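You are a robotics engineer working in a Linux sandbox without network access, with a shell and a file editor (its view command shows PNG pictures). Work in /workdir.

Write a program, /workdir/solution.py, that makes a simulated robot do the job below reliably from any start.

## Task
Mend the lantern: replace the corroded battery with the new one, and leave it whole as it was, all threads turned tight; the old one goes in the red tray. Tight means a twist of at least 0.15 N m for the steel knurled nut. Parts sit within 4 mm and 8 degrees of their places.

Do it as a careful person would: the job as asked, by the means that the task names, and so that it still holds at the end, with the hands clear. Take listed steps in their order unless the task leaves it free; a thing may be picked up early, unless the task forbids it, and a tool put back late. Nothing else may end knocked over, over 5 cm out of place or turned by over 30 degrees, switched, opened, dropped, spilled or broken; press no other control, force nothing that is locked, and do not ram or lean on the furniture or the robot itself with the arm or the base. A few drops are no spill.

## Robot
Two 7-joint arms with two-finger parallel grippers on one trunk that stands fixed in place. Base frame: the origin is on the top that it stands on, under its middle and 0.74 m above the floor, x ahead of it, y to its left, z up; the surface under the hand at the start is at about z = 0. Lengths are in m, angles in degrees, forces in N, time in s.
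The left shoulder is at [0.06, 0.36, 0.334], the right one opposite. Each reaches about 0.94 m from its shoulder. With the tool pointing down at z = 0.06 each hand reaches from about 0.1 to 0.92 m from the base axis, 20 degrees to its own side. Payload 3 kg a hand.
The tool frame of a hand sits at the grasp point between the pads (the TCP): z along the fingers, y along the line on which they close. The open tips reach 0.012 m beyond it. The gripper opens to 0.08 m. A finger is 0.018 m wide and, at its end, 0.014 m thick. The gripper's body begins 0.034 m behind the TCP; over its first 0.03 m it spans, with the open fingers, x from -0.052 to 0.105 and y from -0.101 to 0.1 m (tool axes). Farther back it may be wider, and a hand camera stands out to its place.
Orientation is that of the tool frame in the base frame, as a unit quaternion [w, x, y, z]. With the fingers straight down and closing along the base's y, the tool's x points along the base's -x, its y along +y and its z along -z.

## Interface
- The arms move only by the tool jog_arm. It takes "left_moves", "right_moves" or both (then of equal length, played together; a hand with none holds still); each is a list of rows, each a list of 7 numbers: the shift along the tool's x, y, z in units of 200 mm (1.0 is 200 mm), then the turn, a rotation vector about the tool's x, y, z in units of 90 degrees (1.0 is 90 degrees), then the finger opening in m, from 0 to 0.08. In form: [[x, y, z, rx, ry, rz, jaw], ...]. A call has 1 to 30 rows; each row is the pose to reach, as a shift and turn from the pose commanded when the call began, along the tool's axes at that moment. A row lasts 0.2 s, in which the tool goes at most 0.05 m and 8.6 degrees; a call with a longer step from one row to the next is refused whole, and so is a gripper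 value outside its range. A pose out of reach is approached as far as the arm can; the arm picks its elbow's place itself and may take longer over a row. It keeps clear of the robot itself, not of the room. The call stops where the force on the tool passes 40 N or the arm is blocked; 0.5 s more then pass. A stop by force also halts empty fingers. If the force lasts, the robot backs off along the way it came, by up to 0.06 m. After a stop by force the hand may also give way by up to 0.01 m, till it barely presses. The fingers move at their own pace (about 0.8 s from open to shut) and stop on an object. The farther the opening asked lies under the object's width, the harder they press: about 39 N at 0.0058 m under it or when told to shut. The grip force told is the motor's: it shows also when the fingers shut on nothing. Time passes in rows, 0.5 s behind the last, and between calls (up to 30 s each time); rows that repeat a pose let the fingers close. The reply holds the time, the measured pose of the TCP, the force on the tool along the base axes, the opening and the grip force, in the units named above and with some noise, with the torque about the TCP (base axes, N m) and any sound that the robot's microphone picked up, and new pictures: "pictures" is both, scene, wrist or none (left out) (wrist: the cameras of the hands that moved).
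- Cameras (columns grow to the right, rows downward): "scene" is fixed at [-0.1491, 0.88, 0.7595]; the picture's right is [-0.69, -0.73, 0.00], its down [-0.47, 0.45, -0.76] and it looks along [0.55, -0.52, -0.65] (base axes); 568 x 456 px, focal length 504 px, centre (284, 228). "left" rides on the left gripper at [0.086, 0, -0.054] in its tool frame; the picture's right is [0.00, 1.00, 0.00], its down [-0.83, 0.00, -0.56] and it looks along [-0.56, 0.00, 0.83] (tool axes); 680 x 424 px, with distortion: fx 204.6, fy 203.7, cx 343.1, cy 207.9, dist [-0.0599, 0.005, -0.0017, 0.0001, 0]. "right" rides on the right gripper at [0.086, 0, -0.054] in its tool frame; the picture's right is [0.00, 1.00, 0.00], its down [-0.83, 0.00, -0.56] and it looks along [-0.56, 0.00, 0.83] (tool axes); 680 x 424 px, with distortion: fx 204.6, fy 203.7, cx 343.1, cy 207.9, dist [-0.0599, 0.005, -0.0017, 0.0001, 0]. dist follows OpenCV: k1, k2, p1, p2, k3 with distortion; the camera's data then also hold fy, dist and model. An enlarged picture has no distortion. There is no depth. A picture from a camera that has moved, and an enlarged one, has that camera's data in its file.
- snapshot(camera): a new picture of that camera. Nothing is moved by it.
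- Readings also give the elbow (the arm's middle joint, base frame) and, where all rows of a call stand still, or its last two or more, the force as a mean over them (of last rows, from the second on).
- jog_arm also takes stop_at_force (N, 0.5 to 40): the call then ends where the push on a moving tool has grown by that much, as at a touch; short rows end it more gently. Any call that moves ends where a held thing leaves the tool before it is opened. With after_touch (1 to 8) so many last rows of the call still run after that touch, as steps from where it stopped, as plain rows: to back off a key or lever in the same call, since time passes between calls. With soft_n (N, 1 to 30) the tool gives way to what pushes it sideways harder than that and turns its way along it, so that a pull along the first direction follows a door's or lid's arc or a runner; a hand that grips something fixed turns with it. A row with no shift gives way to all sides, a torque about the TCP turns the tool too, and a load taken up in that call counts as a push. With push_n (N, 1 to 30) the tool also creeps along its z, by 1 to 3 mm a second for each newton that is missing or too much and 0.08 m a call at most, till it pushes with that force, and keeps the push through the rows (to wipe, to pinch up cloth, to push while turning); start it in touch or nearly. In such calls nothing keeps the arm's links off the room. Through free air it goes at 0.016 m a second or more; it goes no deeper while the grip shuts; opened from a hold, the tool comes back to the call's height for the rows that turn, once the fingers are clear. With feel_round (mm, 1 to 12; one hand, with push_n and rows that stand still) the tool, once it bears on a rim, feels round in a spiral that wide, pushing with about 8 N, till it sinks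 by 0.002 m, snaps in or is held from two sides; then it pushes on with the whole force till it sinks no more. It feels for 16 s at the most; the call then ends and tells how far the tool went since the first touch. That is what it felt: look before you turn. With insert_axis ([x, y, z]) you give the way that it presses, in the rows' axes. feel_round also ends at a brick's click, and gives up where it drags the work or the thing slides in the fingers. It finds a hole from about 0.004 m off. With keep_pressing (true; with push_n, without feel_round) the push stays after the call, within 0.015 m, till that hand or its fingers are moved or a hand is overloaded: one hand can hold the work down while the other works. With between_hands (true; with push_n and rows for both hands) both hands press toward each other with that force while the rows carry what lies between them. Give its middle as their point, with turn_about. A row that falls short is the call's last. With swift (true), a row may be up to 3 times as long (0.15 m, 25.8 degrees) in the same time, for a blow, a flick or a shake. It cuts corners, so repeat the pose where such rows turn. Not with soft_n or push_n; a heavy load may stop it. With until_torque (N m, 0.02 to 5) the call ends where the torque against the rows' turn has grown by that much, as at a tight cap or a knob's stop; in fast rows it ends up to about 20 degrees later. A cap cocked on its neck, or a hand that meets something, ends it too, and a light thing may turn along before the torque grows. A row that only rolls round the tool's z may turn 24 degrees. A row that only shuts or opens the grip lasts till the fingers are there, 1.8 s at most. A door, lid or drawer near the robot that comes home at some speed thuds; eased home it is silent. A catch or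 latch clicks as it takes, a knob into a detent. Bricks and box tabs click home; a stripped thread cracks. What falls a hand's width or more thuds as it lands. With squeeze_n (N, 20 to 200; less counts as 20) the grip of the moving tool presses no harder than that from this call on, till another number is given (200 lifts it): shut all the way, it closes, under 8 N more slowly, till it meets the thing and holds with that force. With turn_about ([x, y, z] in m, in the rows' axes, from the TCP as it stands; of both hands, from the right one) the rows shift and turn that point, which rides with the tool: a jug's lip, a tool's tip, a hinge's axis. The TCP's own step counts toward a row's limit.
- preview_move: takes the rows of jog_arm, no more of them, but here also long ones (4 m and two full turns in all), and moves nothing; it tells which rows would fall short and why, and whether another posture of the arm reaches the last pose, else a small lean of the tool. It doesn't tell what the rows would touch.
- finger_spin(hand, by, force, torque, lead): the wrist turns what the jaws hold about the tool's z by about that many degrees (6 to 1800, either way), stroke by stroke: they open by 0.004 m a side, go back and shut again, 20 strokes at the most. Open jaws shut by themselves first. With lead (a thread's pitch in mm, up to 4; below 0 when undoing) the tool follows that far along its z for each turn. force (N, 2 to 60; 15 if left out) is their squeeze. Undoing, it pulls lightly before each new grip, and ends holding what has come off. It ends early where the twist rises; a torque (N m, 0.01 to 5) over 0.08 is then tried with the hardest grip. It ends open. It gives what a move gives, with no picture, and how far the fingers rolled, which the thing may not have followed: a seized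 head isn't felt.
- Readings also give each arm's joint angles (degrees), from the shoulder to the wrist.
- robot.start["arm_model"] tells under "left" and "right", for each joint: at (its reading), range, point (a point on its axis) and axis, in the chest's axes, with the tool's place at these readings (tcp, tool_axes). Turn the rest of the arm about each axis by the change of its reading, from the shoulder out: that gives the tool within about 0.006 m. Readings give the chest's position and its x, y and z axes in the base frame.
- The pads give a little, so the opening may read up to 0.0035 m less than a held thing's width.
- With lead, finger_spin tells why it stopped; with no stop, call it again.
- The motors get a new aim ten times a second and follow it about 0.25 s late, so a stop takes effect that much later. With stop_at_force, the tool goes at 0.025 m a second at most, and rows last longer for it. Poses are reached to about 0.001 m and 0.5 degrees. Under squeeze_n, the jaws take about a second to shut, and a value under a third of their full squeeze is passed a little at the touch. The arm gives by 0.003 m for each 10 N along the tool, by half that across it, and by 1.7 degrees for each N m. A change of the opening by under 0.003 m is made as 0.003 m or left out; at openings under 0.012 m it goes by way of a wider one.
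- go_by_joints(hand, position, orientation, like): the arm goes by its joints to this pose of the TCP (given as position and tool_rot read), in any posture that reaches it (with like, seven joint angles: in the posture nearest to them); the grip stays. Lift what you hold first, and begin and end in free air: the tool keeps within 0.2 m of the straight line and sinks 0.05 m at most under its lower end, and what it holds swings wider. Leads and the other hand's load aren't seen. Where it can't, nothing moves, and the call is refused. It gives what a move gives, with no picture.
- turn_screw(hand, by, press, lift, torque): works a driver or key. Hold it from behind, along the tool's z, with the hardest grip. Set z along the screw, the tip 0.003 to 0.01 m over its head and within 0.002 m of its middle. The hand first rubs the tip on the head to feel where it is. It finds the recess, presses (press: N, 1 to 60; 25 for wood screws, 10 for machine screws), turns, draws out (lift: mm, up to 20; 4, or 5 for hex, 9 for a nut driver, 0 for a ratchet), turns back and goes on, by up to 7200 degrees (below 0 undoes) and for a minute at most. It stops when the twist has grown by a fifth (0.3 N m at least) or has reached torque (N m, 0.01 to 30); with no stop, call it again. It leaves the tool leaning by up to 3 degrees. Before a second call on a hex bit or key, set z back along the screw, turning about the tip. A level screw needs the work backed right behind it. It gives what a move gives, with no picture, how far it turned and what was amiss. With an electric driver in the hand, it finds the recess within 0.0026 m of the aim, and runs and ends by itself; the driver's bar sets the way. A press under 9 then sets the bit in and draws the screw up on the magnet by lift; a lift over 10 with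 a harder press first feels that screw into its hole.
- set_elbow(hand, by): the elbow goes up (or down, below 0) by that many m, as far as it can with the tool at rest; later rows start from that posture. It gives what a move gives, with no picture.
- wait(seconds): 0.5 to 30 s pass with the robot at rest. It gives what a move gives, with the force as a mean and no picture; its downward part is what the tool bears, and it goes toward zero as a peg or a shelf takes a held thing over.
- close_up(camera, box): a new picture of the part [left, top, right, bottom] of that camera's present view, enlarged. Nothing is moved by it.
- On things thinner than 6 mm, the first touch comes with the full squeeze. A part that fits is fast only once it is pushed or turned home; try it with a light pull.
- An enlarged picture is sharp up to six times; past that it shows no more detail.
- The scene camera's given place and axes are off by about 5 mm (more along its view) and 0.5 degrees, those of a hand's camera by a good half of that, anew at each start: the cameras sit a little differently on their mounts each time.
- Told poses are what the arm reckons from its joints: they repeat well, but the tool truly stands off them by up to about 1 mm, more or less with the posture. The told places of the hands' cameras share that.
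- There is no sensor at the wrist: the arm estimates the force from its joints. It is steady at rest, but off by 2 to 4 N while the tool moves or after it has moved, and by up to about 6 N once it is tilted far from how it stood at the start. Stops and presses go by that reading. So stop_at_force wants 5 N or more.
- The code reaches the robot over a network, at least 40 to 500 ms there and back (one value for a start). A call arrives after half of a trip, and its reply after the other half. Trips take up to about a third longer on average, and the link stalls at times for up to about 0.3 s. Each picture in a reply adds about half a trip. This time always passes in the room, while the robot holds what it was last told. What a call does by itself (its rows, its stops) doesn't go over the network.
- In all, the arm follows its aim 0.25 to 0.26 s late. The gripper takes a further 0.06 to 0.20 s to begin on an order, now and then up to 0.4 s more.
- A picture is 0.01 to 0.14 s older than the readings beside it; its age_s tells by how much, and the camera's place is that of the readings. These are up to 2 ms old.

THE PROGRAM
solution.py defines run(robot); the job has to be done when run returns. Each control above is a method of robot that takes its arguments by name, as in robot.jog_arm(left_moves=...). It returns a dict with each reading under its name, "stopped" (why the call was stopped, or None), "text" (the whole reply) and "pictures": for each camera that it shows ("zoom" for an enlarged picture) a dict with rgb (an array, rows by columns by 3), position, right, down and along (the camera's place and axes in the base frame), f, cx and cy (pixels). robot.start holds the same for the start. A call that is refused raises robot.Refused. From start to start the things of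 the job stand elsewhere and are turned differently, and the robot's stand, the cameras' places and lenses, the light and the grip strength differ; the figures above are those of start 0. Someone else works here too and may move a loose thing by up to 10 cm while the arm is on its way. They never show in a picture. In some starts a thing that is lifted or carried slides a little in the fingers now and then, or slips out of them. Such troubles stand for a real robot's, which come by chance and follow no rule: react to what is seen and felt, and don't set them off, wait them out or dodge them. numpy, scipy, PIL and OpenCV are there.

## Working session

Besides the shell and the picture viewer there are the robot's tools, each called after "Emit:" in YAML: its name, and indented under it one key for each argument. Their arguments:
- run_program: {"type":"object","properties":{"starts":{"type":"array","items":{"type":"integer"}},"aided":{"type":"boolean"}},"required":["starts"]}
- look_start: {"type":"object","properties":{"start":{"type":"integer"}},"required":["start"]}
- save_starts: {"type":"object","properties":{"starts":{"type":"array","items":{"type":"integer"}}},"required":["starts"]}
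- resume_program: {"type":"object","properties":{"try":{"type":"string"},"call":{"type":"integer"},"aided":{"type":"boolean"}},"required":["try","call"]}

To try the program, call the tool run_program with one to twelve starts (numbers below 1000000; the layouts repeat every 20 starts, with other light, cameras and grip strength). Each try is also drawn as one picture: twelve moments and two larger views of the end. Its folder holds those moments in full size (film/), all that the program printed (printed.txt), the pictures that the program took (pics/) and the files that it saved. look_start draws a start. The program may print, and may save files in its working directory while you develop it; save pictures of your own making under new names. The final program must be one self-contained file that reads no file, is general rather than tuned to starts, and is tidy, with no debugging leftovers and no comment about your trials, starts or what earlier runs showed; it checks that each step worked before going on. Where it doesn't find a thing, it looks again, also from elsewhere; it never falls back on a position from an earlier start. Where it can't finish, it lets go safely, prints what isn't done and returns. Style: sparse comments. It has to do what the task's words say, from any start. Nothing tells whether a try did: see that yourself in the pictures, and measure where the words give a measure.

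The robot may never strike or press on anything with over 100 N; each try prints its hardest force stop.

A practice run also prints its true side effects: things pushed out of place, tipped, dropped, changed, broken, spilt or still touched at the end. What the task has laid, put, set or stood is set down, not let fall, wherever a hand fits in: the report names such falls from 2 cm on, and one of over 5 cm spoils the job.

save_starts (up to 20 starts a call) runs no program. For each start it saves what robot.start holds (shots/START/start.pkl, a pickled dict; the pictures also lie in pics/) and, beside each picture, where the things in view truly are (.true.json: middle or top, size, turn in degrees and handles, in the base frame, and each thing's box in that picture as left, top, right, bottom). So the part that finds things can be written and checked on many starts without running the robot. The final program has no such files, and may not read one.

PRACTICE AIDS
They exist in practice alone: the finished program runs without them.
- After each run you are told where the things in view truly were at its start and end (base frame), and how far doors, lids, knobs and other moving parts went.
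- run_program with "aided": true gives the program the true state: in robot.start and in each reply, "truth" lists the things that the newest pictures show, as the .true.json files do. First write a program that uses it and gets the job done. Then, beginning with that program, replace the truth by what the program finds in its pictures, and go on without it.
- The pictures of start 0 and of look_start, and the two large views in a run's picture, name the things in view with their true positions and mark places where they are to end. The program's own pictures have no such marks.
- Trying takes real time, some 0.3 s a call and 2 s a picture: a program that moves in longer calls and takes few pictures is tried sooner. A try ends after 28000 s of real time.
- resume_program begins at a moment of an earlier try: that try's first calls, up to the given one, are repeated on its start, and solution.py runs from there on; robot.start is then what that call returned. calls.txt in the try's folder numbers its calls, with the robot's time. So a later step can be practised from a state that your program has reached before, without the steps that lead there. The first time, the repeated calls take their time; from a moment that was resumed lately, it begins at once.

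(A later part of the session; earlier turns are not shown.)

```bash
cd /workdir && cat src/plan.py src/look.py
```

```text
def cramp(room):
    return np.where(room < 0.002, np.inf, 1000 * np.maximum(0.03 - room, 0) ** 2 + 5 * (room < 0.003))


def cheapest(options, finish):
    """Options are (cost, ...), and finish gives (further cost, ...) for one; returns the least sum with what goes with it."""
    best = (np.inf,)
    for cost, *option in sorted(options, key=itemgetter(0)):
        if cost >= best[0]:
            break
        further, *result = finish(*option)
        best = min(best, (cost + further, *result), key=itemgetter(0))
    return best


def best_of(costs, poses):
    return (costs.min(), poses[costs.argmin()]) if len(costs) else (np.inf, None)


def chosen(best, complaint):
    if best[0] == np.inf:
        raise Trouble(complaint)
    return best[1] if len(best) == 2 else best[1:]


class Scene:
    """What is known of the things, and the choice of places and grips with room for the arm."""

    def __init__(self, arm):
        self.arm, self.bench = arm, None
        self.tried, self.kept_free, self.missing = [], [], []
        sides = [(0, 90), (90, 90), (0, 180)]
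        self.body = Part('lantern', BODY)
        self.carrying = [Grip(UP * 0.162, down(90, pitch), 0.016, pitch / 5000, 0.022) for pitch in range(25, 46, 5)]
        self.old, self.new = (
            Part(name, BATTERY, 360, (0, 0.005), Grip(UP * 0.0995, down(0), 0.047), sides[:2],
                 [('x', 47, (0, 0, 50), (0, 15, 42)), ('y', 47, (0, 0, 50), (15, 0, 42))])
            for name in ('corroded battery', 'new battery'))
        self.bridge = Part('contact bridge', BRIDGE, 180, (0, 0.105), Grip(UP * 0.0145, down(0), 0.0194), sides,
                           [('y', 19.4, (0, 0, 6), (38, 0, 6)), ('z', 12, (0, 0, 6), (38, 4, 0))])
        self.hood = Part('hood', HOOD, 180, (0, 0.078), Grip(UP * 0.04, down(0), 0.058), sides,
                         [('y', 58, (0, 0, 23.5), (44, 0, 15)), ('z', 47, (0, 0, 23.5), (46, 22, 0))])
        self.handle = Part('handle', HANDLE, 180, (0, 0.125), Grip(UP * 0.038, down(90), 0.016),
                           [(0, 140), (58.5, 87), (-58.5, 87), (0, 180)],
                           [('x', 16, (0, 0, 37), (0, 30, 0)), ('y', 23.7, (0, 0, 3), (42, 0, 0))])
        self.nuts = [Part('nut', NUT, 20, (x * STUD / 1000, 0.131), Grip(UP * 0.016, down(0), 0.0215, play=0.0075),
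                          [(0, 90), (0, 180)], [('y', 21.5, (0, 0, 7.5), (0, 0, 3.5)), ('z', 14, (0, 0, 7), (0, 0, 0))]) for x in (-1, 1)]
        self.tray = Part('red tray', TRAY, 90)
        self.mounted = [self.old, self.bridge, self.hood, self.handle, *self.nuts]
        self.parts = [self.body, *self.mounted, self.new, self.tray]
        self.whole = joined(self.body, self.hood, self.handle, *self.nuts)

    def things(self, *without):
        return [(HOLLOW_TRAY if part is self.tray else part.shape, part.pose)
                for part in self.parts if part.pose and part not in without]

    def put_lantern(self, pose):
        for part in self.mounted:
            part.pose = pose @ (self.body.pose.inverse() @ part.pose if part.pose else part.seat)
        self.body.pose = pose

    def put(self, part, pose):
        if part is self.body:
            self.put_lantern(pose)
        else:
            part.pose = max(part.alike(pose), key=lambda alike: np.vdot(alike.R, (part.pose or pose).R))

    def lose(self, part, why='is not where it was'):
        self.missing.append(part)
        raise Trouble(f'the {part.name} {why}')

    def seat(self, part):
        return (self.body.pose @ part.seat).raised(part.proud)

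    def seated(self, part):
        off = self.seat(part).inverse() @ part.pose
        return part in self.mounted and np.linalg.norm(off.p) < 0.0035 and off.R[2, 2] > 0.998

    def in_tray(self, part):
        return np.abs(self.tray.pose.local(part.middle)[:2]).max() < 0.045

    def room(self, *without):
        return self.bench.room(self.things(*without))

    def handy(self, p):
        """Whether the arm works there without stretching low or coming close to the trunk."""
        away = p - self.arm.shoulder
        return (p[..., 1] > 0.08) & (heading(away) > -50) & (np.linalg.norm(away[..., :2], axis=-1) < 0.5)

    def effort(self, gap, tool, opening, spare=0.004):
        """The cost of bringing the tool there: cramped, unhandy, tried before, or out of reach."""
        way = (tool, tool.backed(HOVER))
        cost = cramp(np.min([gap(self.arm.underside(pose, opening)) for pose in way], 0))
        cost += ~self.handy(tool.p)
        for other in self.tried:
            cost += (np.linalg.norm(tool.p - other.p, axis=-1) < 0.03) & (np.sum(tool.R * other.R, (-1, -2)) > 2.9)
        return np.where(np.all([self.arm.reaches(pose, spare) for pose in way], 0) & (cost < 8), cost, np.inf)

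    def spots(self, gap, places, yaws, cloud, tools):
        """The poses on the places that have room for a cloud of points and for the tool's poses with it, and their costs."""
        spots = every(places[gap(places[:, None]) > 0.01], [turn('z', yaw) for yaw in yaws])
        spots = spots[np.all([self.arm.reaches(spots @ tool) for tool, _ in tools], 0)]
        costs = cramp(gap(spots.place(cloud)) - 0.004)
        for tool, opening in tools:
            spots, costs = spots[costs < np.inf], costs[costs < np.inf]
            costs = np.maximum(costs, self.effort(gap, spots @ tool, opening, 0.008))
        return spots[costs < np.inf], costs[costs < np.inf]

    def parking(self, part, hold, opening, to_go=np.inf):
        """A cost, and the part's pose as it is let go and as it then lies: in the open, and nearer to its plain grip."""
        gap = self.bench.room([*self.things(part), (FILLING, self.tray.pose), *self.kept_free])
        places = self.bench.cells[::3, ::3]
        places = places[self.handy(places)]

        def lay(release, rest, takings):
            spots, costs = self.spots(gap, places, range(0, 360, 20), rest.place(part.shape.cloud), [(release @ hold, opening)])
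            costs += 3 * np.sum((spots.p - self.body.pose.p) ** 2, 1) - 0.003 * np.sum((spots @ release).R * part.pose.R, (1, 2))
            cost, *spot = cheapest(takings, lambda grip: best_of(
                costs + self.effort(gap, spots @ rest @ grip, grip.opening, 0.008), spots))
            return cost - takings[0][0], [pose @ way for pose in spot for way in (release, rest)]

        nearer = [[taking for taking in takings if taking[0] < max(to_go, 1)] for takings in part.takings]
        return cheapest([(cost + takings[0][0], release, rest, takings) for rest, takings in zip(part.rests, nearer) if takings
                         for cost, release in part.releases(rest, hold, opening)], lay)

    def free_place(self, part, hold, opening):
        return chosen(self.parking(part, hold, opening), f'no free place for the {part.name}')

    def in_reach(self, part):
        """The best ways to lay hold of a part: cost, pose, grip, and the index of a grip that lifts it.

        A nut is taken to stand as suits the grip. A skewed grip only turns the part.
        """
        gap, options = self.room(part), []
        for skew in (0, 15, -15, 30, -30):
            for pose in part.alike(part.pose) if part in self.nuts else [part.pose]:
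                costs = part.taking(pose) + part.to_go + (REGRASP + abs(skew) / 30) * bool(skew)
                grips = part.grips.skewed(part.shape, pose, skew) if skew else part.grips
                usable = (costs < np.inf) & (grips.opening < 0.08)
                tools = pose @ grips[usable]
                costs[usable] += self.effort(gap, tools, grips.opening[usable]) - np.sum(tools.R * self.arm.tool.R, (1, 2)) / 400
                options += [(costs[k], pose, grips[k], None if skew else k) for k in foremost(np.where(usable, costs, np.inf), grips, 8)]
            options = sorted(options, key=itemgetter(0))[:8]
            if options and options[0][0] < REGRASP:
                break
        return options

    def next_grip(self, part):
        """The grip that leads soonest to the plain one, and where it is to set the part down, if anywhere."""
        def finish(pose, grip, k):
            if k is None or k == 0 and part.stands:
                return 0.0, pose, grip if k is None else part.grip, None
            cost, *place = self.parking(part, grip, grip.opening, part.to_go[k])
            return max(cost + REGRASP - part.to_go[k], 0), pose, grip, *place
        cost, *best = cheapest(self.in_reach(part), finish)
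        if cost == np.inf:
            self.lose(part, 'is out of reach')
        part.pose, grip, place = best
        return grip, place

    def lantern_grip(self, *poses):
        gap = self.room(self.body, *self.mounted)
        return chosen(cheapest([(grip.cost, grip) for grip in self.carrying],
                               lambda grip: (max(self.effort(gap, pose @ grip, grip.opening) for pose in poses), grip)),
                      'no grip on the lantern is in reach')

    def lantern_place(self, hold, loose, aside):
        """A place with a free way there and room round a loose part; unless aside, the upright hand reaches all of the lantern."""
        gap, start = self.room(self.body, *self.mounted), self.body.pose
        tools = [(hold, hold.opening)]
        if not aside:
            tools += [(part.seat @ part.grip, part.grip.opening) for part in (self.old, self.handle)]
            tools += [(nut.seat @ nut.grip.turned(side * STROKE), nut.grip.opening) for nut in self.nuts for side in (-1, 1)]
        places = grid(start.p + [-0.08 if aside else 0.08, 0, 0], (0.14, 0.2), 0.01, 0.0).reshape(-1, 3)
        spots, costs = self.spots(gap, places, start.yaw + np.arange(-60, 61, 10), self.whole.cloud, tools)
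        beside = np.linalg.norm((spots.place(BODY.cloud) - loose.middle)[..., :2], axis=-1).min(-1)
        costs += np.linalg.norm(spots.p - start.p, axis=1) + 0.0005 * np.abs(wrap(heading(spots.R[..., 0]) - start.yaw))
        costs += 50 * np.maximum((0.25 if aside else 0.12) - beside, 0) ** 2

        def finish(pose):
            way = np.array([gap((tool @ hold.inverse()).place(self.whole.cloud))
                            for tool in self.arm.steps([start @ hold, pose @ hold], 0.015)]).clip(0.003)
            return np.mean(cramp(way)) + cramp(2 * way.min()) + 3 * (way.min() == 0.003), pose
        return chosen(cheapest([(costs[k], spots[k]) for k in costs.argsort()[:600]], finish), 'no free place for the lantern')

    def tray_place(self, part, hold, opening):
        """The old battery's pose as it is let go in the tray, leaning no more than reach demands, and as it then stands."""
        gap = self.room(part)
        places = every(self.tray.pose.place(grid((0, 0), (0.02, 0.02), 0.01, 0.004).reshape(-1, 3)), [np.eye(3)])
        outward = turn('z', heading(self.tray.pose.p - self.arm.shoulder))[:, 1]

        def finish(lean, yaw):
            release = part.shape.lying(spin(outward * np.radians(lean)) @ turn('z', yaw))
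            cost, place = best_of(self.effort(gap, places @ release @ hold, opening, 0.008)
                                  + np.linalg.norm(places.p - self.tray.pose.p, axis=1), places)
            return cost, place @ release, place @ standing(*release.p[:2], 0, yaw)
        return chosen(cheapest([(0.01 * lean + 0.0001 * abs(wrap(yaw - part.pose.yaw)), lean, yaw)
                                for lean, yaw in product(range(0, 17, 2), range(0, 360, 15))], finish),
                      'the tray is out of reach')


class Watcher(Scene):
    """Keeps the scene up to date with the left hand's camera."""
    HIGH = 0.33

    def __init__(self, robot):
        super().__init__(Arm(robot, 'left'))
        self.robot, self.lens = robot, Lens()
        self.wide = View(robot.start['pictures']['left'], self.lens)
        self.eye = self.arm.tool.inverse() @ self.wide.told
        self.foot = self.arm.shoulder * [1, 1, 0]
        self.area = self.foot + [0.2, 0.05, 0]

    def picture(self, *things):
        """The hand camera's view, enlarged on the things if any are given."""
        hand = [(hand_shape(self.arm.width), self.arm.tool)]
        if not things:
            return View(self.robot.snapshot(camera='left')['pictures']['left'], self.lens, hand)
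        self.wide.told, size = self.arm.tool @ self.eye, self.wide.size
        uv = np.clip(self.wide.project(np.vstack([pose.place(shape.corners) for shape, pose in things])), 0, size)
        half = size * np.clip(np.max((np.ptp(uv, axis=0) + 40) / size), 0.2, 0.95) / 2
        middle = np.clip((uv.min(0) + uv.max(0)) / 2, half, size - half)
        box = np.concatenate([middle - half, middle + half]).round().astype(int).tolist()
        return View(self.robot.close_up(camera='left', box=box)['pictures']['zoom'], self.lens, hand)

    def clear_right_arm(self):
        Arm(self.robot, 'right').go(Pose([0.36, -0.42, 0.42], down(0)), arc=True)

    def rise(self):
        self.arm.go(self.arm.aim.at_least(self.HIGH))

    def look_from(self, tool, *things):
        if abs(self.arm.joints[0]) > 140:
            self.arm.go(self.arm.aim.at_least(0.4))
            self.arm.unwind()
        self.arm.go(self.arm.aim.at_least(self.HIGH), tool, arc=True)
        return self.picture(*things)

    def survey(self):
        stands = ((0.28, 0.22, 30, 25), (0.3, -0.06, -15, 25), (0.3, -0.3, 50, 0), (0.48, 0.04, -175, 0), (0.3, 0.33, -100, 0))
        views = [self.look_from(Pose(self.foot + [x, y, self.HIGH], down(yaw, pitch))) for x, y, yaw, pitch in stands]
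        ground = grid(self.area + [0.04, 0, 0], (0.15, 0.3), 0.005, 0.0)
        self.lens.cast = np.nanmedian([lookup(chroma(v.smooth), v.project(ground), np.nan) for v in views], (0, 1, 2)) - BENCH
        for part in (self.body, self.new, self.tray):
            found = self.candidates(part, views[:2], self.area, (0.2, 0.33), part.rests[:1])
            if found and found[0][1] > 0.4:
                self.put(part, found[0][2])
            else:
                self.find(part)
            if part is self.body:
                self.put_lantern(fit(self.whole, part.pose, views, reach=0.006, calibrate=True)[0])
        self.bench = Bench(views, self.arm.shoulder, self.robot.start['chest position'], self.things())

    def looks_of(self, part):
        """The part's shape with all that is mounted on it, and the other things."""
        along = [self.body, *self.mounted] if part is self.body else [part]
        return joined(*along) if along[1:] else part.shape, self.things(*along)

    def candidates(self, part, views, centre, half, rests):
        shape, others = self.looks_of(part)
        odds = self.bench.openness if self.bench else lambda places: 1
        guesses = [(score - 0.1 * k, guess) for rest in rests for k, (score, guess)
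                   in enumerate(search(shape, rest, views, centre, half, others, part.period, odds))]
        return sorted((judge(shape, guess, views, others) for _, guess in sorted(guesses, key=itemgetter(0))[-7:]),
                      key=itemgetter(0), reverse=True)

    def look_round(self, centre, half, height):
        """Views from three sides on a patch of the bench."""
        views, thing = [], (Shape([('casing', box(half * 1000, half * 1000, (0, height * 1000)))]), Pose(centre * [1, 1, 0]))
        for yaw in heading(centre - self.foot) + np.array([-170, -50, 70]):
            away = (centre - self.foot - turn('z', yaw)[:, 0] * 0.07) * [1, 1, 0]
            away *= np.clip(1, 0.3 / np.linalg.norm(away), min(0.6 / np.linalg.norm(away), 0.48 / max(away[0], 0.1)))
            views.append(self.look_from(Pose(self.foot + away + UP * self.HIGH, down(yaw)), thing))
        return views

    def examine(self, part, guess):
        """Whether close views show the part near the guess, at rest or leaning on something; if so, note how it lies."""
        shape, others = self.looks_of(part)
        place = guess.place(shape.middle)
        views = self.look_round(place, 0.9 * shape.radius, place[2] + shape.radius)
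        score, share, pose = (self.candidates(part, views, place, (0.025, 0.025), part.rests) or [(0, 0, None)])[0]
        if share < 0.55 and part not in (self.body, self.tray):
            askew = max((judge(shape, pose, views, others, FREE) for pose in search_askew(shape, views, place)),
                        key=itemgetter(0))
            if askew[0] > max(0.3, 1.3 * score):
                score, share, pose = askew
        if part is self.old and np.mean([view.depth_of_colour(pose.place(shape.cloud)) for view in views]) > 0.45:
            return False
        if share > 0.45:
            self.put(part, pose)
        return share > 0.45

    def check(self, part):
        if not self.examine(part, part.pose):
            self.lose(part)

    def find(self, part):
        """Look for a part from above, ever farther round its last place."""
        centre = part.middle if part.pose else self.area
        for half in (0.13, 0.2, 0.35):
            tried = []
            for _, _, guess in self.candidates(part, self.look_round(centre, half, 0.1), centre, (half, half), part.rests):
                place = guess.place(part.shape.middle)
                if len(tried) < 3 and all(np.linalg.norm(place - other) > 0.03 for other in tried):
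                    tried.append(place)
                    if self.examine(part, guess):
                        return
        raise Trouble(f'the {part.name} is nowhere to be seen')

    def watch(self):
        """Notice if the bare bench shows where a thing should stand."""
        view = self.picture()
        for part in (self.new, self.tray, self.hood):
            if part not in self.mounted and part.stands:
                points = part.shape.from_above(part.pose)[0]
                shown = view.inside(view.project(points)) & view.unhidden(points, self.things(part))
                if shown.mean() > 0.5 and lookup(view.bare, view.project(points[shown])).mean() > 0.5:
                    self.lose(part)

    def fit_lantern(self, view, *guesses):
        shell = [part for part in (self.hood, self.handle) if part in self.mounted]
        shape = joined(self.body, *shell) if shell else BODY
        others = self.things(self.body, *shell)
        guesses = guesses or (self.body.pose, aligned(shape, self.body.pose, [view], others))
        pose, share = best_fit(shape, guesses, view, others=others)
        if share < 0.35:
            self.lose(self.body)
        self.put_lantern(pose)

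    def see(self, part):
        """Measure the part's place anew, from near by."""
        on_lantern = part is self.body or part in self.mounted
        view = self.picture((part.shape, part.pose), *[(BODY, self.body.pose)] * on_lantern)
        if on_lantern:
            self.fit_lantern(view)
        if part is not self.body:
            others = self.things(part)
            pose, share = best_fit(part.shape, (part.pose, aligned(part.shape, part.pose, [view], others)), view, others=others)
            if share < 0.4:
                self.lose(part)
            self.put(part, pose)
        if part is self.new and part.pose.R[2, 2] > 0.9:
            part.pose = max((part.pose @ standing(0, 0, 0, yaw) for yaw in range(0, 360, 90)),
                            key=lambda pose: likeness(BATTERY.from_above(pose), [view])[0])

    def see_on_studs(self, part):
        """Whether a part that fell is on the lantern, at its seat or stuck above it."""
        seat = self.seat(part)
        view = self.picture((part.shape, seat), (BODY, self.body.pose))
        guesses = [seat.raised(height) for height in np.arange(0, min(STUD_TOP - seat.p[2], 0.075) + 0.004, 0.006)]
        pose, share = best_fit(part.shape, guesses, view, STUCK, self.things(part))
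        if share > 0.45:
            part.pose = pose
        return share > 0.45
```

```bash
cd /workdir && cat src/parts.py src/bench.py src/camera.py
```

```text
STUD, STUD_TOP, CLEAR = 43, 0.147, 0.162
THREAD, LEAD = 2160, 0.001
STROKE, GAIN = 40, 77.5
HOVER, PUSH = 0.06, 0.0105
REGRASP = 3
PROBES = [turn('z', 360 * k / n)[:, 0] * radius for radius, n in ((0.0009, 6), (0.0018, 12), (0.003, 12)) for k in range(n)]


def holes(colour, radius, *heights, xs=(-STUD, STUD)):
    return [(colour, ring(x, radius, z)[::-1]) for x in xs for z in heights]


def lamp(*profile):
    return lathe(0, *profile)[:, [0, 2, 1]] * [1, -1, 1] + [0, 0, 40.4]


BATTERY = Shape([('casing', box(23.45, 23.45, (0, 100), 1.9)), *[('steel', lathe(x, (3, 100), (3, 104.9))) for x in (-13, 13)]],
                [('red', patch((-21.1, -5), 19.1, 100))])
BODY = Shape([('orange', box(51.35, 28.75, (0, 78))), ('orange', lamp((23, 28.75), (37, 60.9))),
              ('dark', lamp((39.3, 60.9), (39.3, 74.9))),
              *[('steel', lathe(x, (2.95, 78), (2.95, 145.9), (2.45, 146.7))) for x in (-STUD, STUD)]],
             [('dark', patch((-24.4, 24.4), 24.4, 78)), ('red', patch((-37.8, -27.8), 20, 78))])
BRIDGE = Shape([('green', box(48.6, 10.05, (0, 12)))],
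               holes('green', 3.6, 0, 12) + holes('green', 4.6, 12, xs=(-13, 13))
               + [('orange', patch(x, 4.1, 12)) for x in ((-39.1, -17.9), (17.9, 39.1))])
HOOD = Shape([('orange', box(52.75, 28.85, (0, 47)))], [*holes('orange', 4.25, 47), ('orange', patch((-50.15, 50.15), 26.25, 0)[::-1])])
HANDLE = Shape([('dark', box(51.8, 11.85, (0, 6))), ('dark', box(6.5, 39.5, (0, 6))),
                *[('dark', box(6.5, y, (6, 31))) for y in ((32.7, 39.5), (-39.5, -32.7))],
                ('dark', box(7.75, 41.8, (30.3, 43.9), 3.2))], holes('dark', 3.5, 0, 6))
NUT = Shape([('steel', lathe(0, (10.55, 2.65), (10.55, 14))), ('steel', lathe(0, (6, 0), (6, 2.65)))],
            holes('steel', 3.05, 0, 14, xs=(0,)))
TRAY = Shape([('red', np.vstack([box(65, 58, (0, 30)), box(58, 65, (0, 30)), box(63, 63, (0, 30))]))])
HOLLOW_TRAY = Shape([('red', box(62, 62, (0, 4)))]
                    + [('red', box((59, 65), 63, (0, 30)) @ turn('z', yaw)) for yaw in range(0, 360, 90)])
FILLING = Shape([('casing', box(42, 42, (0, 110)))])


@lru_cache
def joined(*parts):
    def moved(items, part):
        return [(colour, points + part.seat.p * 1000) for colour, points in items]
    return Shape([item for part in parts for item in moved(part.shape.pieces, part)])


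def hand_shape(opening):
    y = opening * 500
    pad = box(9.5, (y, y + 14.5), (-9, 12))
    knuckle = np.vstack([box(9.5, (y + 4, y + 14.5), (-9, -8)), box(11, (y + 12, y + 26), (-24, -22))])
    root = box(12, (y + 2, y + 27), (-38, -23))
    fingers = [piece * [1, side, 1] for piece in (pad, knuckle, root) for side in (1, -1)]
    return Shape([('casing', piece) for piece in (*fingers, box((-30, 22), 100, (-90, -36)))])


def plates(*items):
    """Points on level plates, each given by its centre, half sizes and height."""
    spaced = [[np.linspace(c - h, c + h, int(h / 0.011) + 2) for c, h in zip(centre, half)] + [[z]] for centre, half, z in items]
    return np.vstack([np.stack(np.meshgrid(*axes), -1).reshape(-1, 3) for axes in spaced])


FINGER = plates(((0, 0.007), (0.009, 0.007), 0.012), ((0, 0.017), (0.009, 0.009), -0.01))
PALM = plates(((0, 0), (0.027, 0.103), -0.035), ((-0.04, 0), (0.012, 0.018), -0.044), ((0.083, 0), (0.023, 0.02), -0.053),
              ((0.11, 0), (0.008, 0.02), -0.088), *[((-0.04, 0.04), (0.03, 0.03), z) for z in (-0.118, -0.138)],
              *[((0, 0), (half, half), z) for half, z in ((0.045, -0.09), (0.045, -0.12), (0.06, -0.16), (0.06, -0.2), (0.07, -0.24))])
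HAND = np.vstack([FINGER, FINGER * [1, -1, 1], PALM])
OPENS = np.outer(np.repeat([0.5, -0.5, 0], [len(FINGER), len(FINGER), len(PALM)]), [0, 1, 0])


def hand_points(opening):
    """The hand's underside in the tool frame."""
    return HAND + np.multiply.outer(opening, OPENS)


def strain(tool, opening):
    """The cost of a leaning hand; without bound where it would meet the bench."""
    lean, lowest = lean_of(tool.R), tool.place(hand_points(opening))[..., 2].min(-1)
    return np.where((lean < 1.1) & (lowest > 0.002), 0.3 * lean ** 2 + 2 * lean ** 4, np.inf)


def between_fingers(shape, tool):
    """How far the shape reaches up between the fingers, and how wide it is there."""
    across, aside, deep = np.moveaxis(tool.local(shape.cloud), -1, 0)
    return -deep.min(-1), 2 * np.max(np.abs(aside) * (np.abs(across) < 0.014) * (deep < 0.016), -1)


class Grip(Pose):
    """The tool's pose on a part, the width between the pads there, and the cost of so poor a hold; or a stack of grips."""

    def __init__(self, p, R, width, cost=0.0, play=0.012):
        super().__init__(p, R)
        self.fields = [self.p, R, *np.broadcast_arrays(width, cost, play, self.p[..., 0])[:3]]
        self.width, self.cost, play = self.fields[2:]
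        self.opening = self.width + play

    def __getitem__(self, index):
        return Grip(*[field[index] for field in self.fields])

    def skewed(self, shape, pose, skew):
        """Turned about the upright and opened wider: as the fingers shut, they turn the part after them."""
        tool = pose.inverse() @ (pose @ self).turned(skew)
        return Grip(tool.p, tool.R, np.maximum(between_fingers(shape, tool)[1], self.width), play=0.008)


def foremost(costs, grips, count):
    """The indices of the cheapest grips, one for each direction."""
    order = np.argsort(costs)[:np.sum(costs < np.inf)]
    return order[np.sort(np.unique(grips.R[order].round(3) + 0, axis=0, return_index=True)[1])[:count]]


def pinches(shape, axis, width, middle, span):
    """Grips from all round that close along the axis: on the middle, and moved by up to span (mm)."""
    y = np.eye(3)['xyz'.index(axis)]
    ways = [turn(axis, angle) @ np.roll(y, 1) for angle in range(0, 360, 10)]
    offsets = list(product(*[np.unique(np.linspace(-half, half, 5 if half > 29 else 3)) for half in span]))
    on = every(np.add(middle, offsets) / 1000, [np.column_stack([np.cross(side, z), side, z]) for z in ways for side in (y, -y)])
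    for back in (-0.008, 0.0, 0.004, 0.008):
        cost = np.linalg.norm(on.p - shape.middle, axis=1) + 1500 * (back + 0.008) ** 2
        grips = Grip(on.backed(back).p, on.R, width / 1000, cost)
        deep, wide = between_fingers(shape, grips)
        yield grips[(deep < 0.027) & (wide < grips.width + 0.004)]


class Part:
    """seat: its pose on the lantern; grip: the plain one, which mounts it; rests: the ways it lies, upright first."""

    def __init__(self, name, shape, period=360, seat=(0.0, 0.0), grip=None, rests=(), pinch=()):
        self.name, self.shape, self.period, self.grip, self.pinch = name, shape, period, grip, pinch
        self.seat = standing(seat[0], 0, seat[1])
        self.rests = [shape.lying(turn('zy', angles)) for angles in ((0, 0), *rests)]
        self.pose, self.slack = None, 0.0

    @property
    def middle(self):
        return self.pose.place(self.shape.middle)

    @property
    def stands(self):
        return self.pose.R[2, 2] > 0.999 and self.pose.p[2] < 0.006

    @property
    def proud(self):
        """How far above its seat a nut stands, slack degrees from tight."""
        return np.clip(self.slack, 0, THREAD) / 360 * LEAD

    @cached_property
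    def grips(self):
        stacks = [self.grip[None], *[grips for way in self.pinch for grips in pinches(self.shape, *way)]]
        return Grip(*map(np.concatenate, zip(*[grips.fields for grips in stacks])))

    def alike(self, pose):
        return [pose @ standing(0, 0, 0, yaw) for yaw in range(0, 360, self.period)]

    def releases(self, rest, hold, opening):
        """The ways to set it down at rest, as cost and pose: level, or tipped no farther than it will fall back."""
        R = rest.R @ hold.R
        axis, poses = np.cross(UP, R[..., 2]) / (np.sin(lean_of(R))[..., None] + 1e-6), []
        for tip in np.radians(np.arange(0, 51, 10)):
            tipped = spin(axis * tip) @ rest.R
            pivot = self.shape.corners[np.argmin(tipped[..., 2, :] @ self.shape.corners.T, -1)]
            poses.append(Pose(rest.place(pivot) * [1, 1, 0], tipped) @ Pose(-pivot))
        rising = np.cumprod(np.diff([(pose @ Pose(self.shape.middle)).p[..., 2] for pose in poses], axis=0) > 0, 0)
        rising[0], on_finger = 1, 1.5 * R[..., 2, 1] ** 2
        return [(np.where(rising[k], strain(pose @ hold, opening) + on_finger + 0.3 * k, np.inf), pose)
                for k, pose in enumerate(poses[:-1])]

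    def taking(self, pose):
        return strain(pose @ self.grips, self.grips.opening) + self.grips.cost

    @cached_property
    def to_go(self):
        """For each grip, the cost of setting down and taking anew till the plain grip is reached."""
        take = np.array([self.taking(rest) for rest in self.rests])
        leave = np.min([[cost for cost, _ in self.releases(rest, self.grips, self.grips.opening)] for rest in self.rests], 1)
        to_go = np.array([0] + [np.inf] * (take.shape[1] - 1))
        for _ in range(4):
            to_go[1:] = np.min(leave + REGRASP + np.min(take + to_go, 1)[:, None], 0)[1:]
        return to_go

    @cached_property
    def takings(self):
        """For each rest, cost and grip of the best ways to take it up."""
        costs = [self.taking(rest) + self.to_go for rest in self.rests]
        return [[(cost[k], self.grips[k]) for k in foremost(cost, self.grips, 40)] for cost in costs]


class Bench:
    """Heights of all that stands on the bench, carved from where the pictures show its bare top."""
    CELL, LEVEL, LEVELS = 0.005, 0.01, 28

    def __init__(self, views, shoulder, chest, known):
        self.cells = grid(shoulder[:2] + [0.3, 0.0], (0.36, 0.55), self.CELL, 0.0)
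        self.height = np.full(self.cells.shape[:2], self.LEVELS * self.LEVEL, np.float32)
        for z in np.arange(self.LEVELS)[::-1] * self.LEVEL:
            self.height[np.max([lookup(v.bare, v.project(self.cells + UP * z)) for v in views], 0) > 0.55] = z
        explained = np.max([self.cover(*thing) for thing in known], 0) > 0
        near = ndimage.binary_dilation(explained, iterations=14)
        explained[near] |= ~np.any([v.unhidden(self.cells[near], known) for v in views], 0)
        self.height[ndimage.distance_transform_edt(~explained) < 4] = 0
        for column, radius, height in ((shoulder, 0.11, 0.01), (shoulder, 0.075, 0.28), (chest, 0.09, 0.08)):
            self.height[np.linalg.norm((self.cells - column)[..., :2], axis=2) < radius] = height

    def index(self, points):
        return tuple(np.clip((points[..., k] - self.cells[0, 0, k]) / self.CELL + 0.5, 0, size - 1).astype(np.int32)
                     for k, size in enumerate(self.height.shape))

    def cover(self, shape, pose):
        height = np.zeros_like(self.height)
        for _, points in shape.pieces:
            corners = pose.place(points / 1000)
            piece = np.zeros_like(height)
            outline = cv2.convexHull(np.stack(self.index(corners)[::-1], -1).astype(np.int32))
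            cv2.fillConvexPoly(piece, outline, float(corners[:, 2].max()))
            height = np.maximum(height, piece)
        return height

    def openness(self, points):
        """1 on the bare top, less at the foot of what stands there, 0 within it."""
        lowest, highest = (extreme(self.height, 7)[self.index(points)] for extreme in (ndimage.minimum_filter, ndimage.maximum_filter))
        return 0.5 * (lowest < 0.015) + 0.5 * (highest < 0.015)

    def room(self, things):
        """A function that tells how near a set of points comes to anything as high as they."""
        height = np.max([self.height, *[self.cover(*thing) for thing in things]], 0)
        layers = [(height <= max(z - 0.002, 0)).astype(np.uint8) for z in np.arange(0, 0.3, 0.0025)]
        gaps = (np.minimum([cv2.distanceTransform(layer, cv2.DIST_L2, 5) for layer in layers], 40) - 0.5) * self.CELL

        def gap(points):
            level, (i, j) = np.clip(points[..., 2] / 0.0025, 0, len(layers) - 1).astype(np.int32), self.index(points)
            return gaps.take((level * gaps.shape[1] + i) * gaps.shape[2] + j).min(-1)
        return gap


COLOURS = ('green', 'orange', 'red', 'dark', 'steel', 'casing', 'bench', 'yellow')
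BENCH = np.array([-0.055, 0.115])


def ramp(value, zero, one):
    return np.clip((value - zero) / (one - zero), 0, 1)


def chroma(rgb):
    return -np.diff(np.log(rgb + 8), axis=-1)


class Lens:
    """What is learnt about a camera: how it sits off its told place, and its colour cast."""

    def __init__(self):
        self.mount, self.cast = np.zeros(6), np.zeros(2)


class View:
    def __init__(self, picture, lens, hidden_by=()):
        self.rgb = np.array(picture['rgb'][..., :3], np.float32)
        self.smooth = cv2.GaussianBlur(self.rgb, (0, 0), 0.8)
        self.size = np.array(self.rgb.shape[1::-1])
        axes = np.array([picture['right'], picture['down'], picture['along']], float)
        self.told = Pose(picture['position'], Rotation.from_matrix(axes.T).as_matrix())
        self.focal = np.array([picture['f'], picture.get('fy') or picture['f']], float)
        self.centre = np.array([picture['cx'], picture['cy']], float)
        self.dist = np.array(picture.get('dist', np.zeros(5)), float)
        self.lens, self.hidden_by = lens, list(hidden_by)

    @cached_property
    def colours(self):
        """How much each pixel looks like each of COLOURS."""
        level = self.smooth.mean(2)
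        rg, gb = np.moveaxis(chroma(self.smooth) - self.lens.cast, 2, 0)
        tint = np.hypot(rg, gb)
        off_bench = np.hypot((gb - rg - BENCH[1] + BENCH[0]) / 2, (rg + gb - BENCH.sum()) / 2.5)
        bench = ramp(off_bench, 0.055, 0.025) * ramp(level, 50, 75)
        green = ramp(rg, -0.15, -0.32)
        yellow = ramp(gb - rg, 0.15, 0.25) * ramp(rg + gb, 0.1, 0.2) * ramp(rg, -0.15, -0.08) * ramp(level, 50, 75)
        return np.array([
            green,
            ramp(rg, 0.2, 0.4) * ramp(gb - 0.4 * rg, -0.03, 0.1),
            ramp(rg, 0.25, 0.5) * ramp(gb - 0.4 * rg, 0.05, -0.08),
            ramp(level, 160, 60) * ramp(tint, 0.4, 0.2) * (1 - bench),
            np.maximum(ramp(level, 70, 110) * ramp(tint, 0.25, 0.12) * ramp(gb - rg, 0.14, 0.07), ramp(level, 215, 240)),
            np.max([ramp(tint, 0.35, 0.2) * (1 - bench), green, yellow], 0),
            bench,
            yellow], np.float32)

    @cached_property
    def bare(self):
        level = self.smooth.mean(2)
        spotless = ramp(level / (cv2.morphologyEx(level, cv2.MORPH_CLOSE, np.ones((13, 13))) + 1), 0.6, 0.8)
        return cv2.erode(cv2.medianBlur(self.colours[-2] + self.colours[-1], 5) * spotless, np.ones((3, 3)))

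    def depth_of_colour(self, points):
        """The share of the points that look black or green."""
        level = self.smooth.mean(2)
        black = ramp(level / np.average(level, weights=self.colours[-2] + 1e-6), 0.6, 0.4)
        return lookup(np.maximum(black, self.colours[0]), self.project(points)).mean()

    def camera(self, extra=0.0):
        d = self.lens.mount + extra
        return self.told @ Pose(d[:3], spin(d[3:]))

    def project(self, points, extra=0.0):
        q = self.camera(extra).local(points)
        depth = np.maximum(q[..., 2], 1e-4)
        x, y = q[..., 0] / depth, q[..., 1] / depth
        k1, k2, p1, p2, k3 = self.dist
        r = np.minimum(x * x + y * y, 9.0)
        gain = 1 + r * (k1 + r * (k2 + r * k3))
        uv = np.stack([x * gain + 2 * p1 * x * y + p2 * (r + 2 * x * x),
                       y * gain + p1 * (r + 2 * y * y) + 2 * p2 * x * y], -1)
        return np.clip(uv * self.focal + self.centre, -1e4, 1e4)

    def inside(self, uv, margin=2):
        return np.all((uv > margin) & (uv < self.size - 1 - margin), -1)

    def unhidden(self, points, things):
        eye, seen = self.camera().p, np.ones(len(points), bool)
        for shape, pose in [*things, *self.hidden_by]:
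            seen &= ~shape.hides(pose.local(points), pose.local(eye))
        return seen


def lookup(image, uv, outside=0.0):
    flat = uv.astype(np.float32).reshape(-1, uv.shape[-2], 2)
    out = cv2.remap(image, flat, None, cv2.INTER_LINEAR, borderValue=(outside,) * 4)
    return out.reshape(uv.shape[:-1] + image.shape[2:])


def grid(centre, half, cell, z):
    x = centre[0] + np.arange(-half[0], half[0] + cell / 2, cell)
    y = centre[1] + np.arange(-half[1], half[1] + cell / 2, cell)
    return np.stack(np.broadcast_arrays(x[:, None], y[None, :], z), -1)
```

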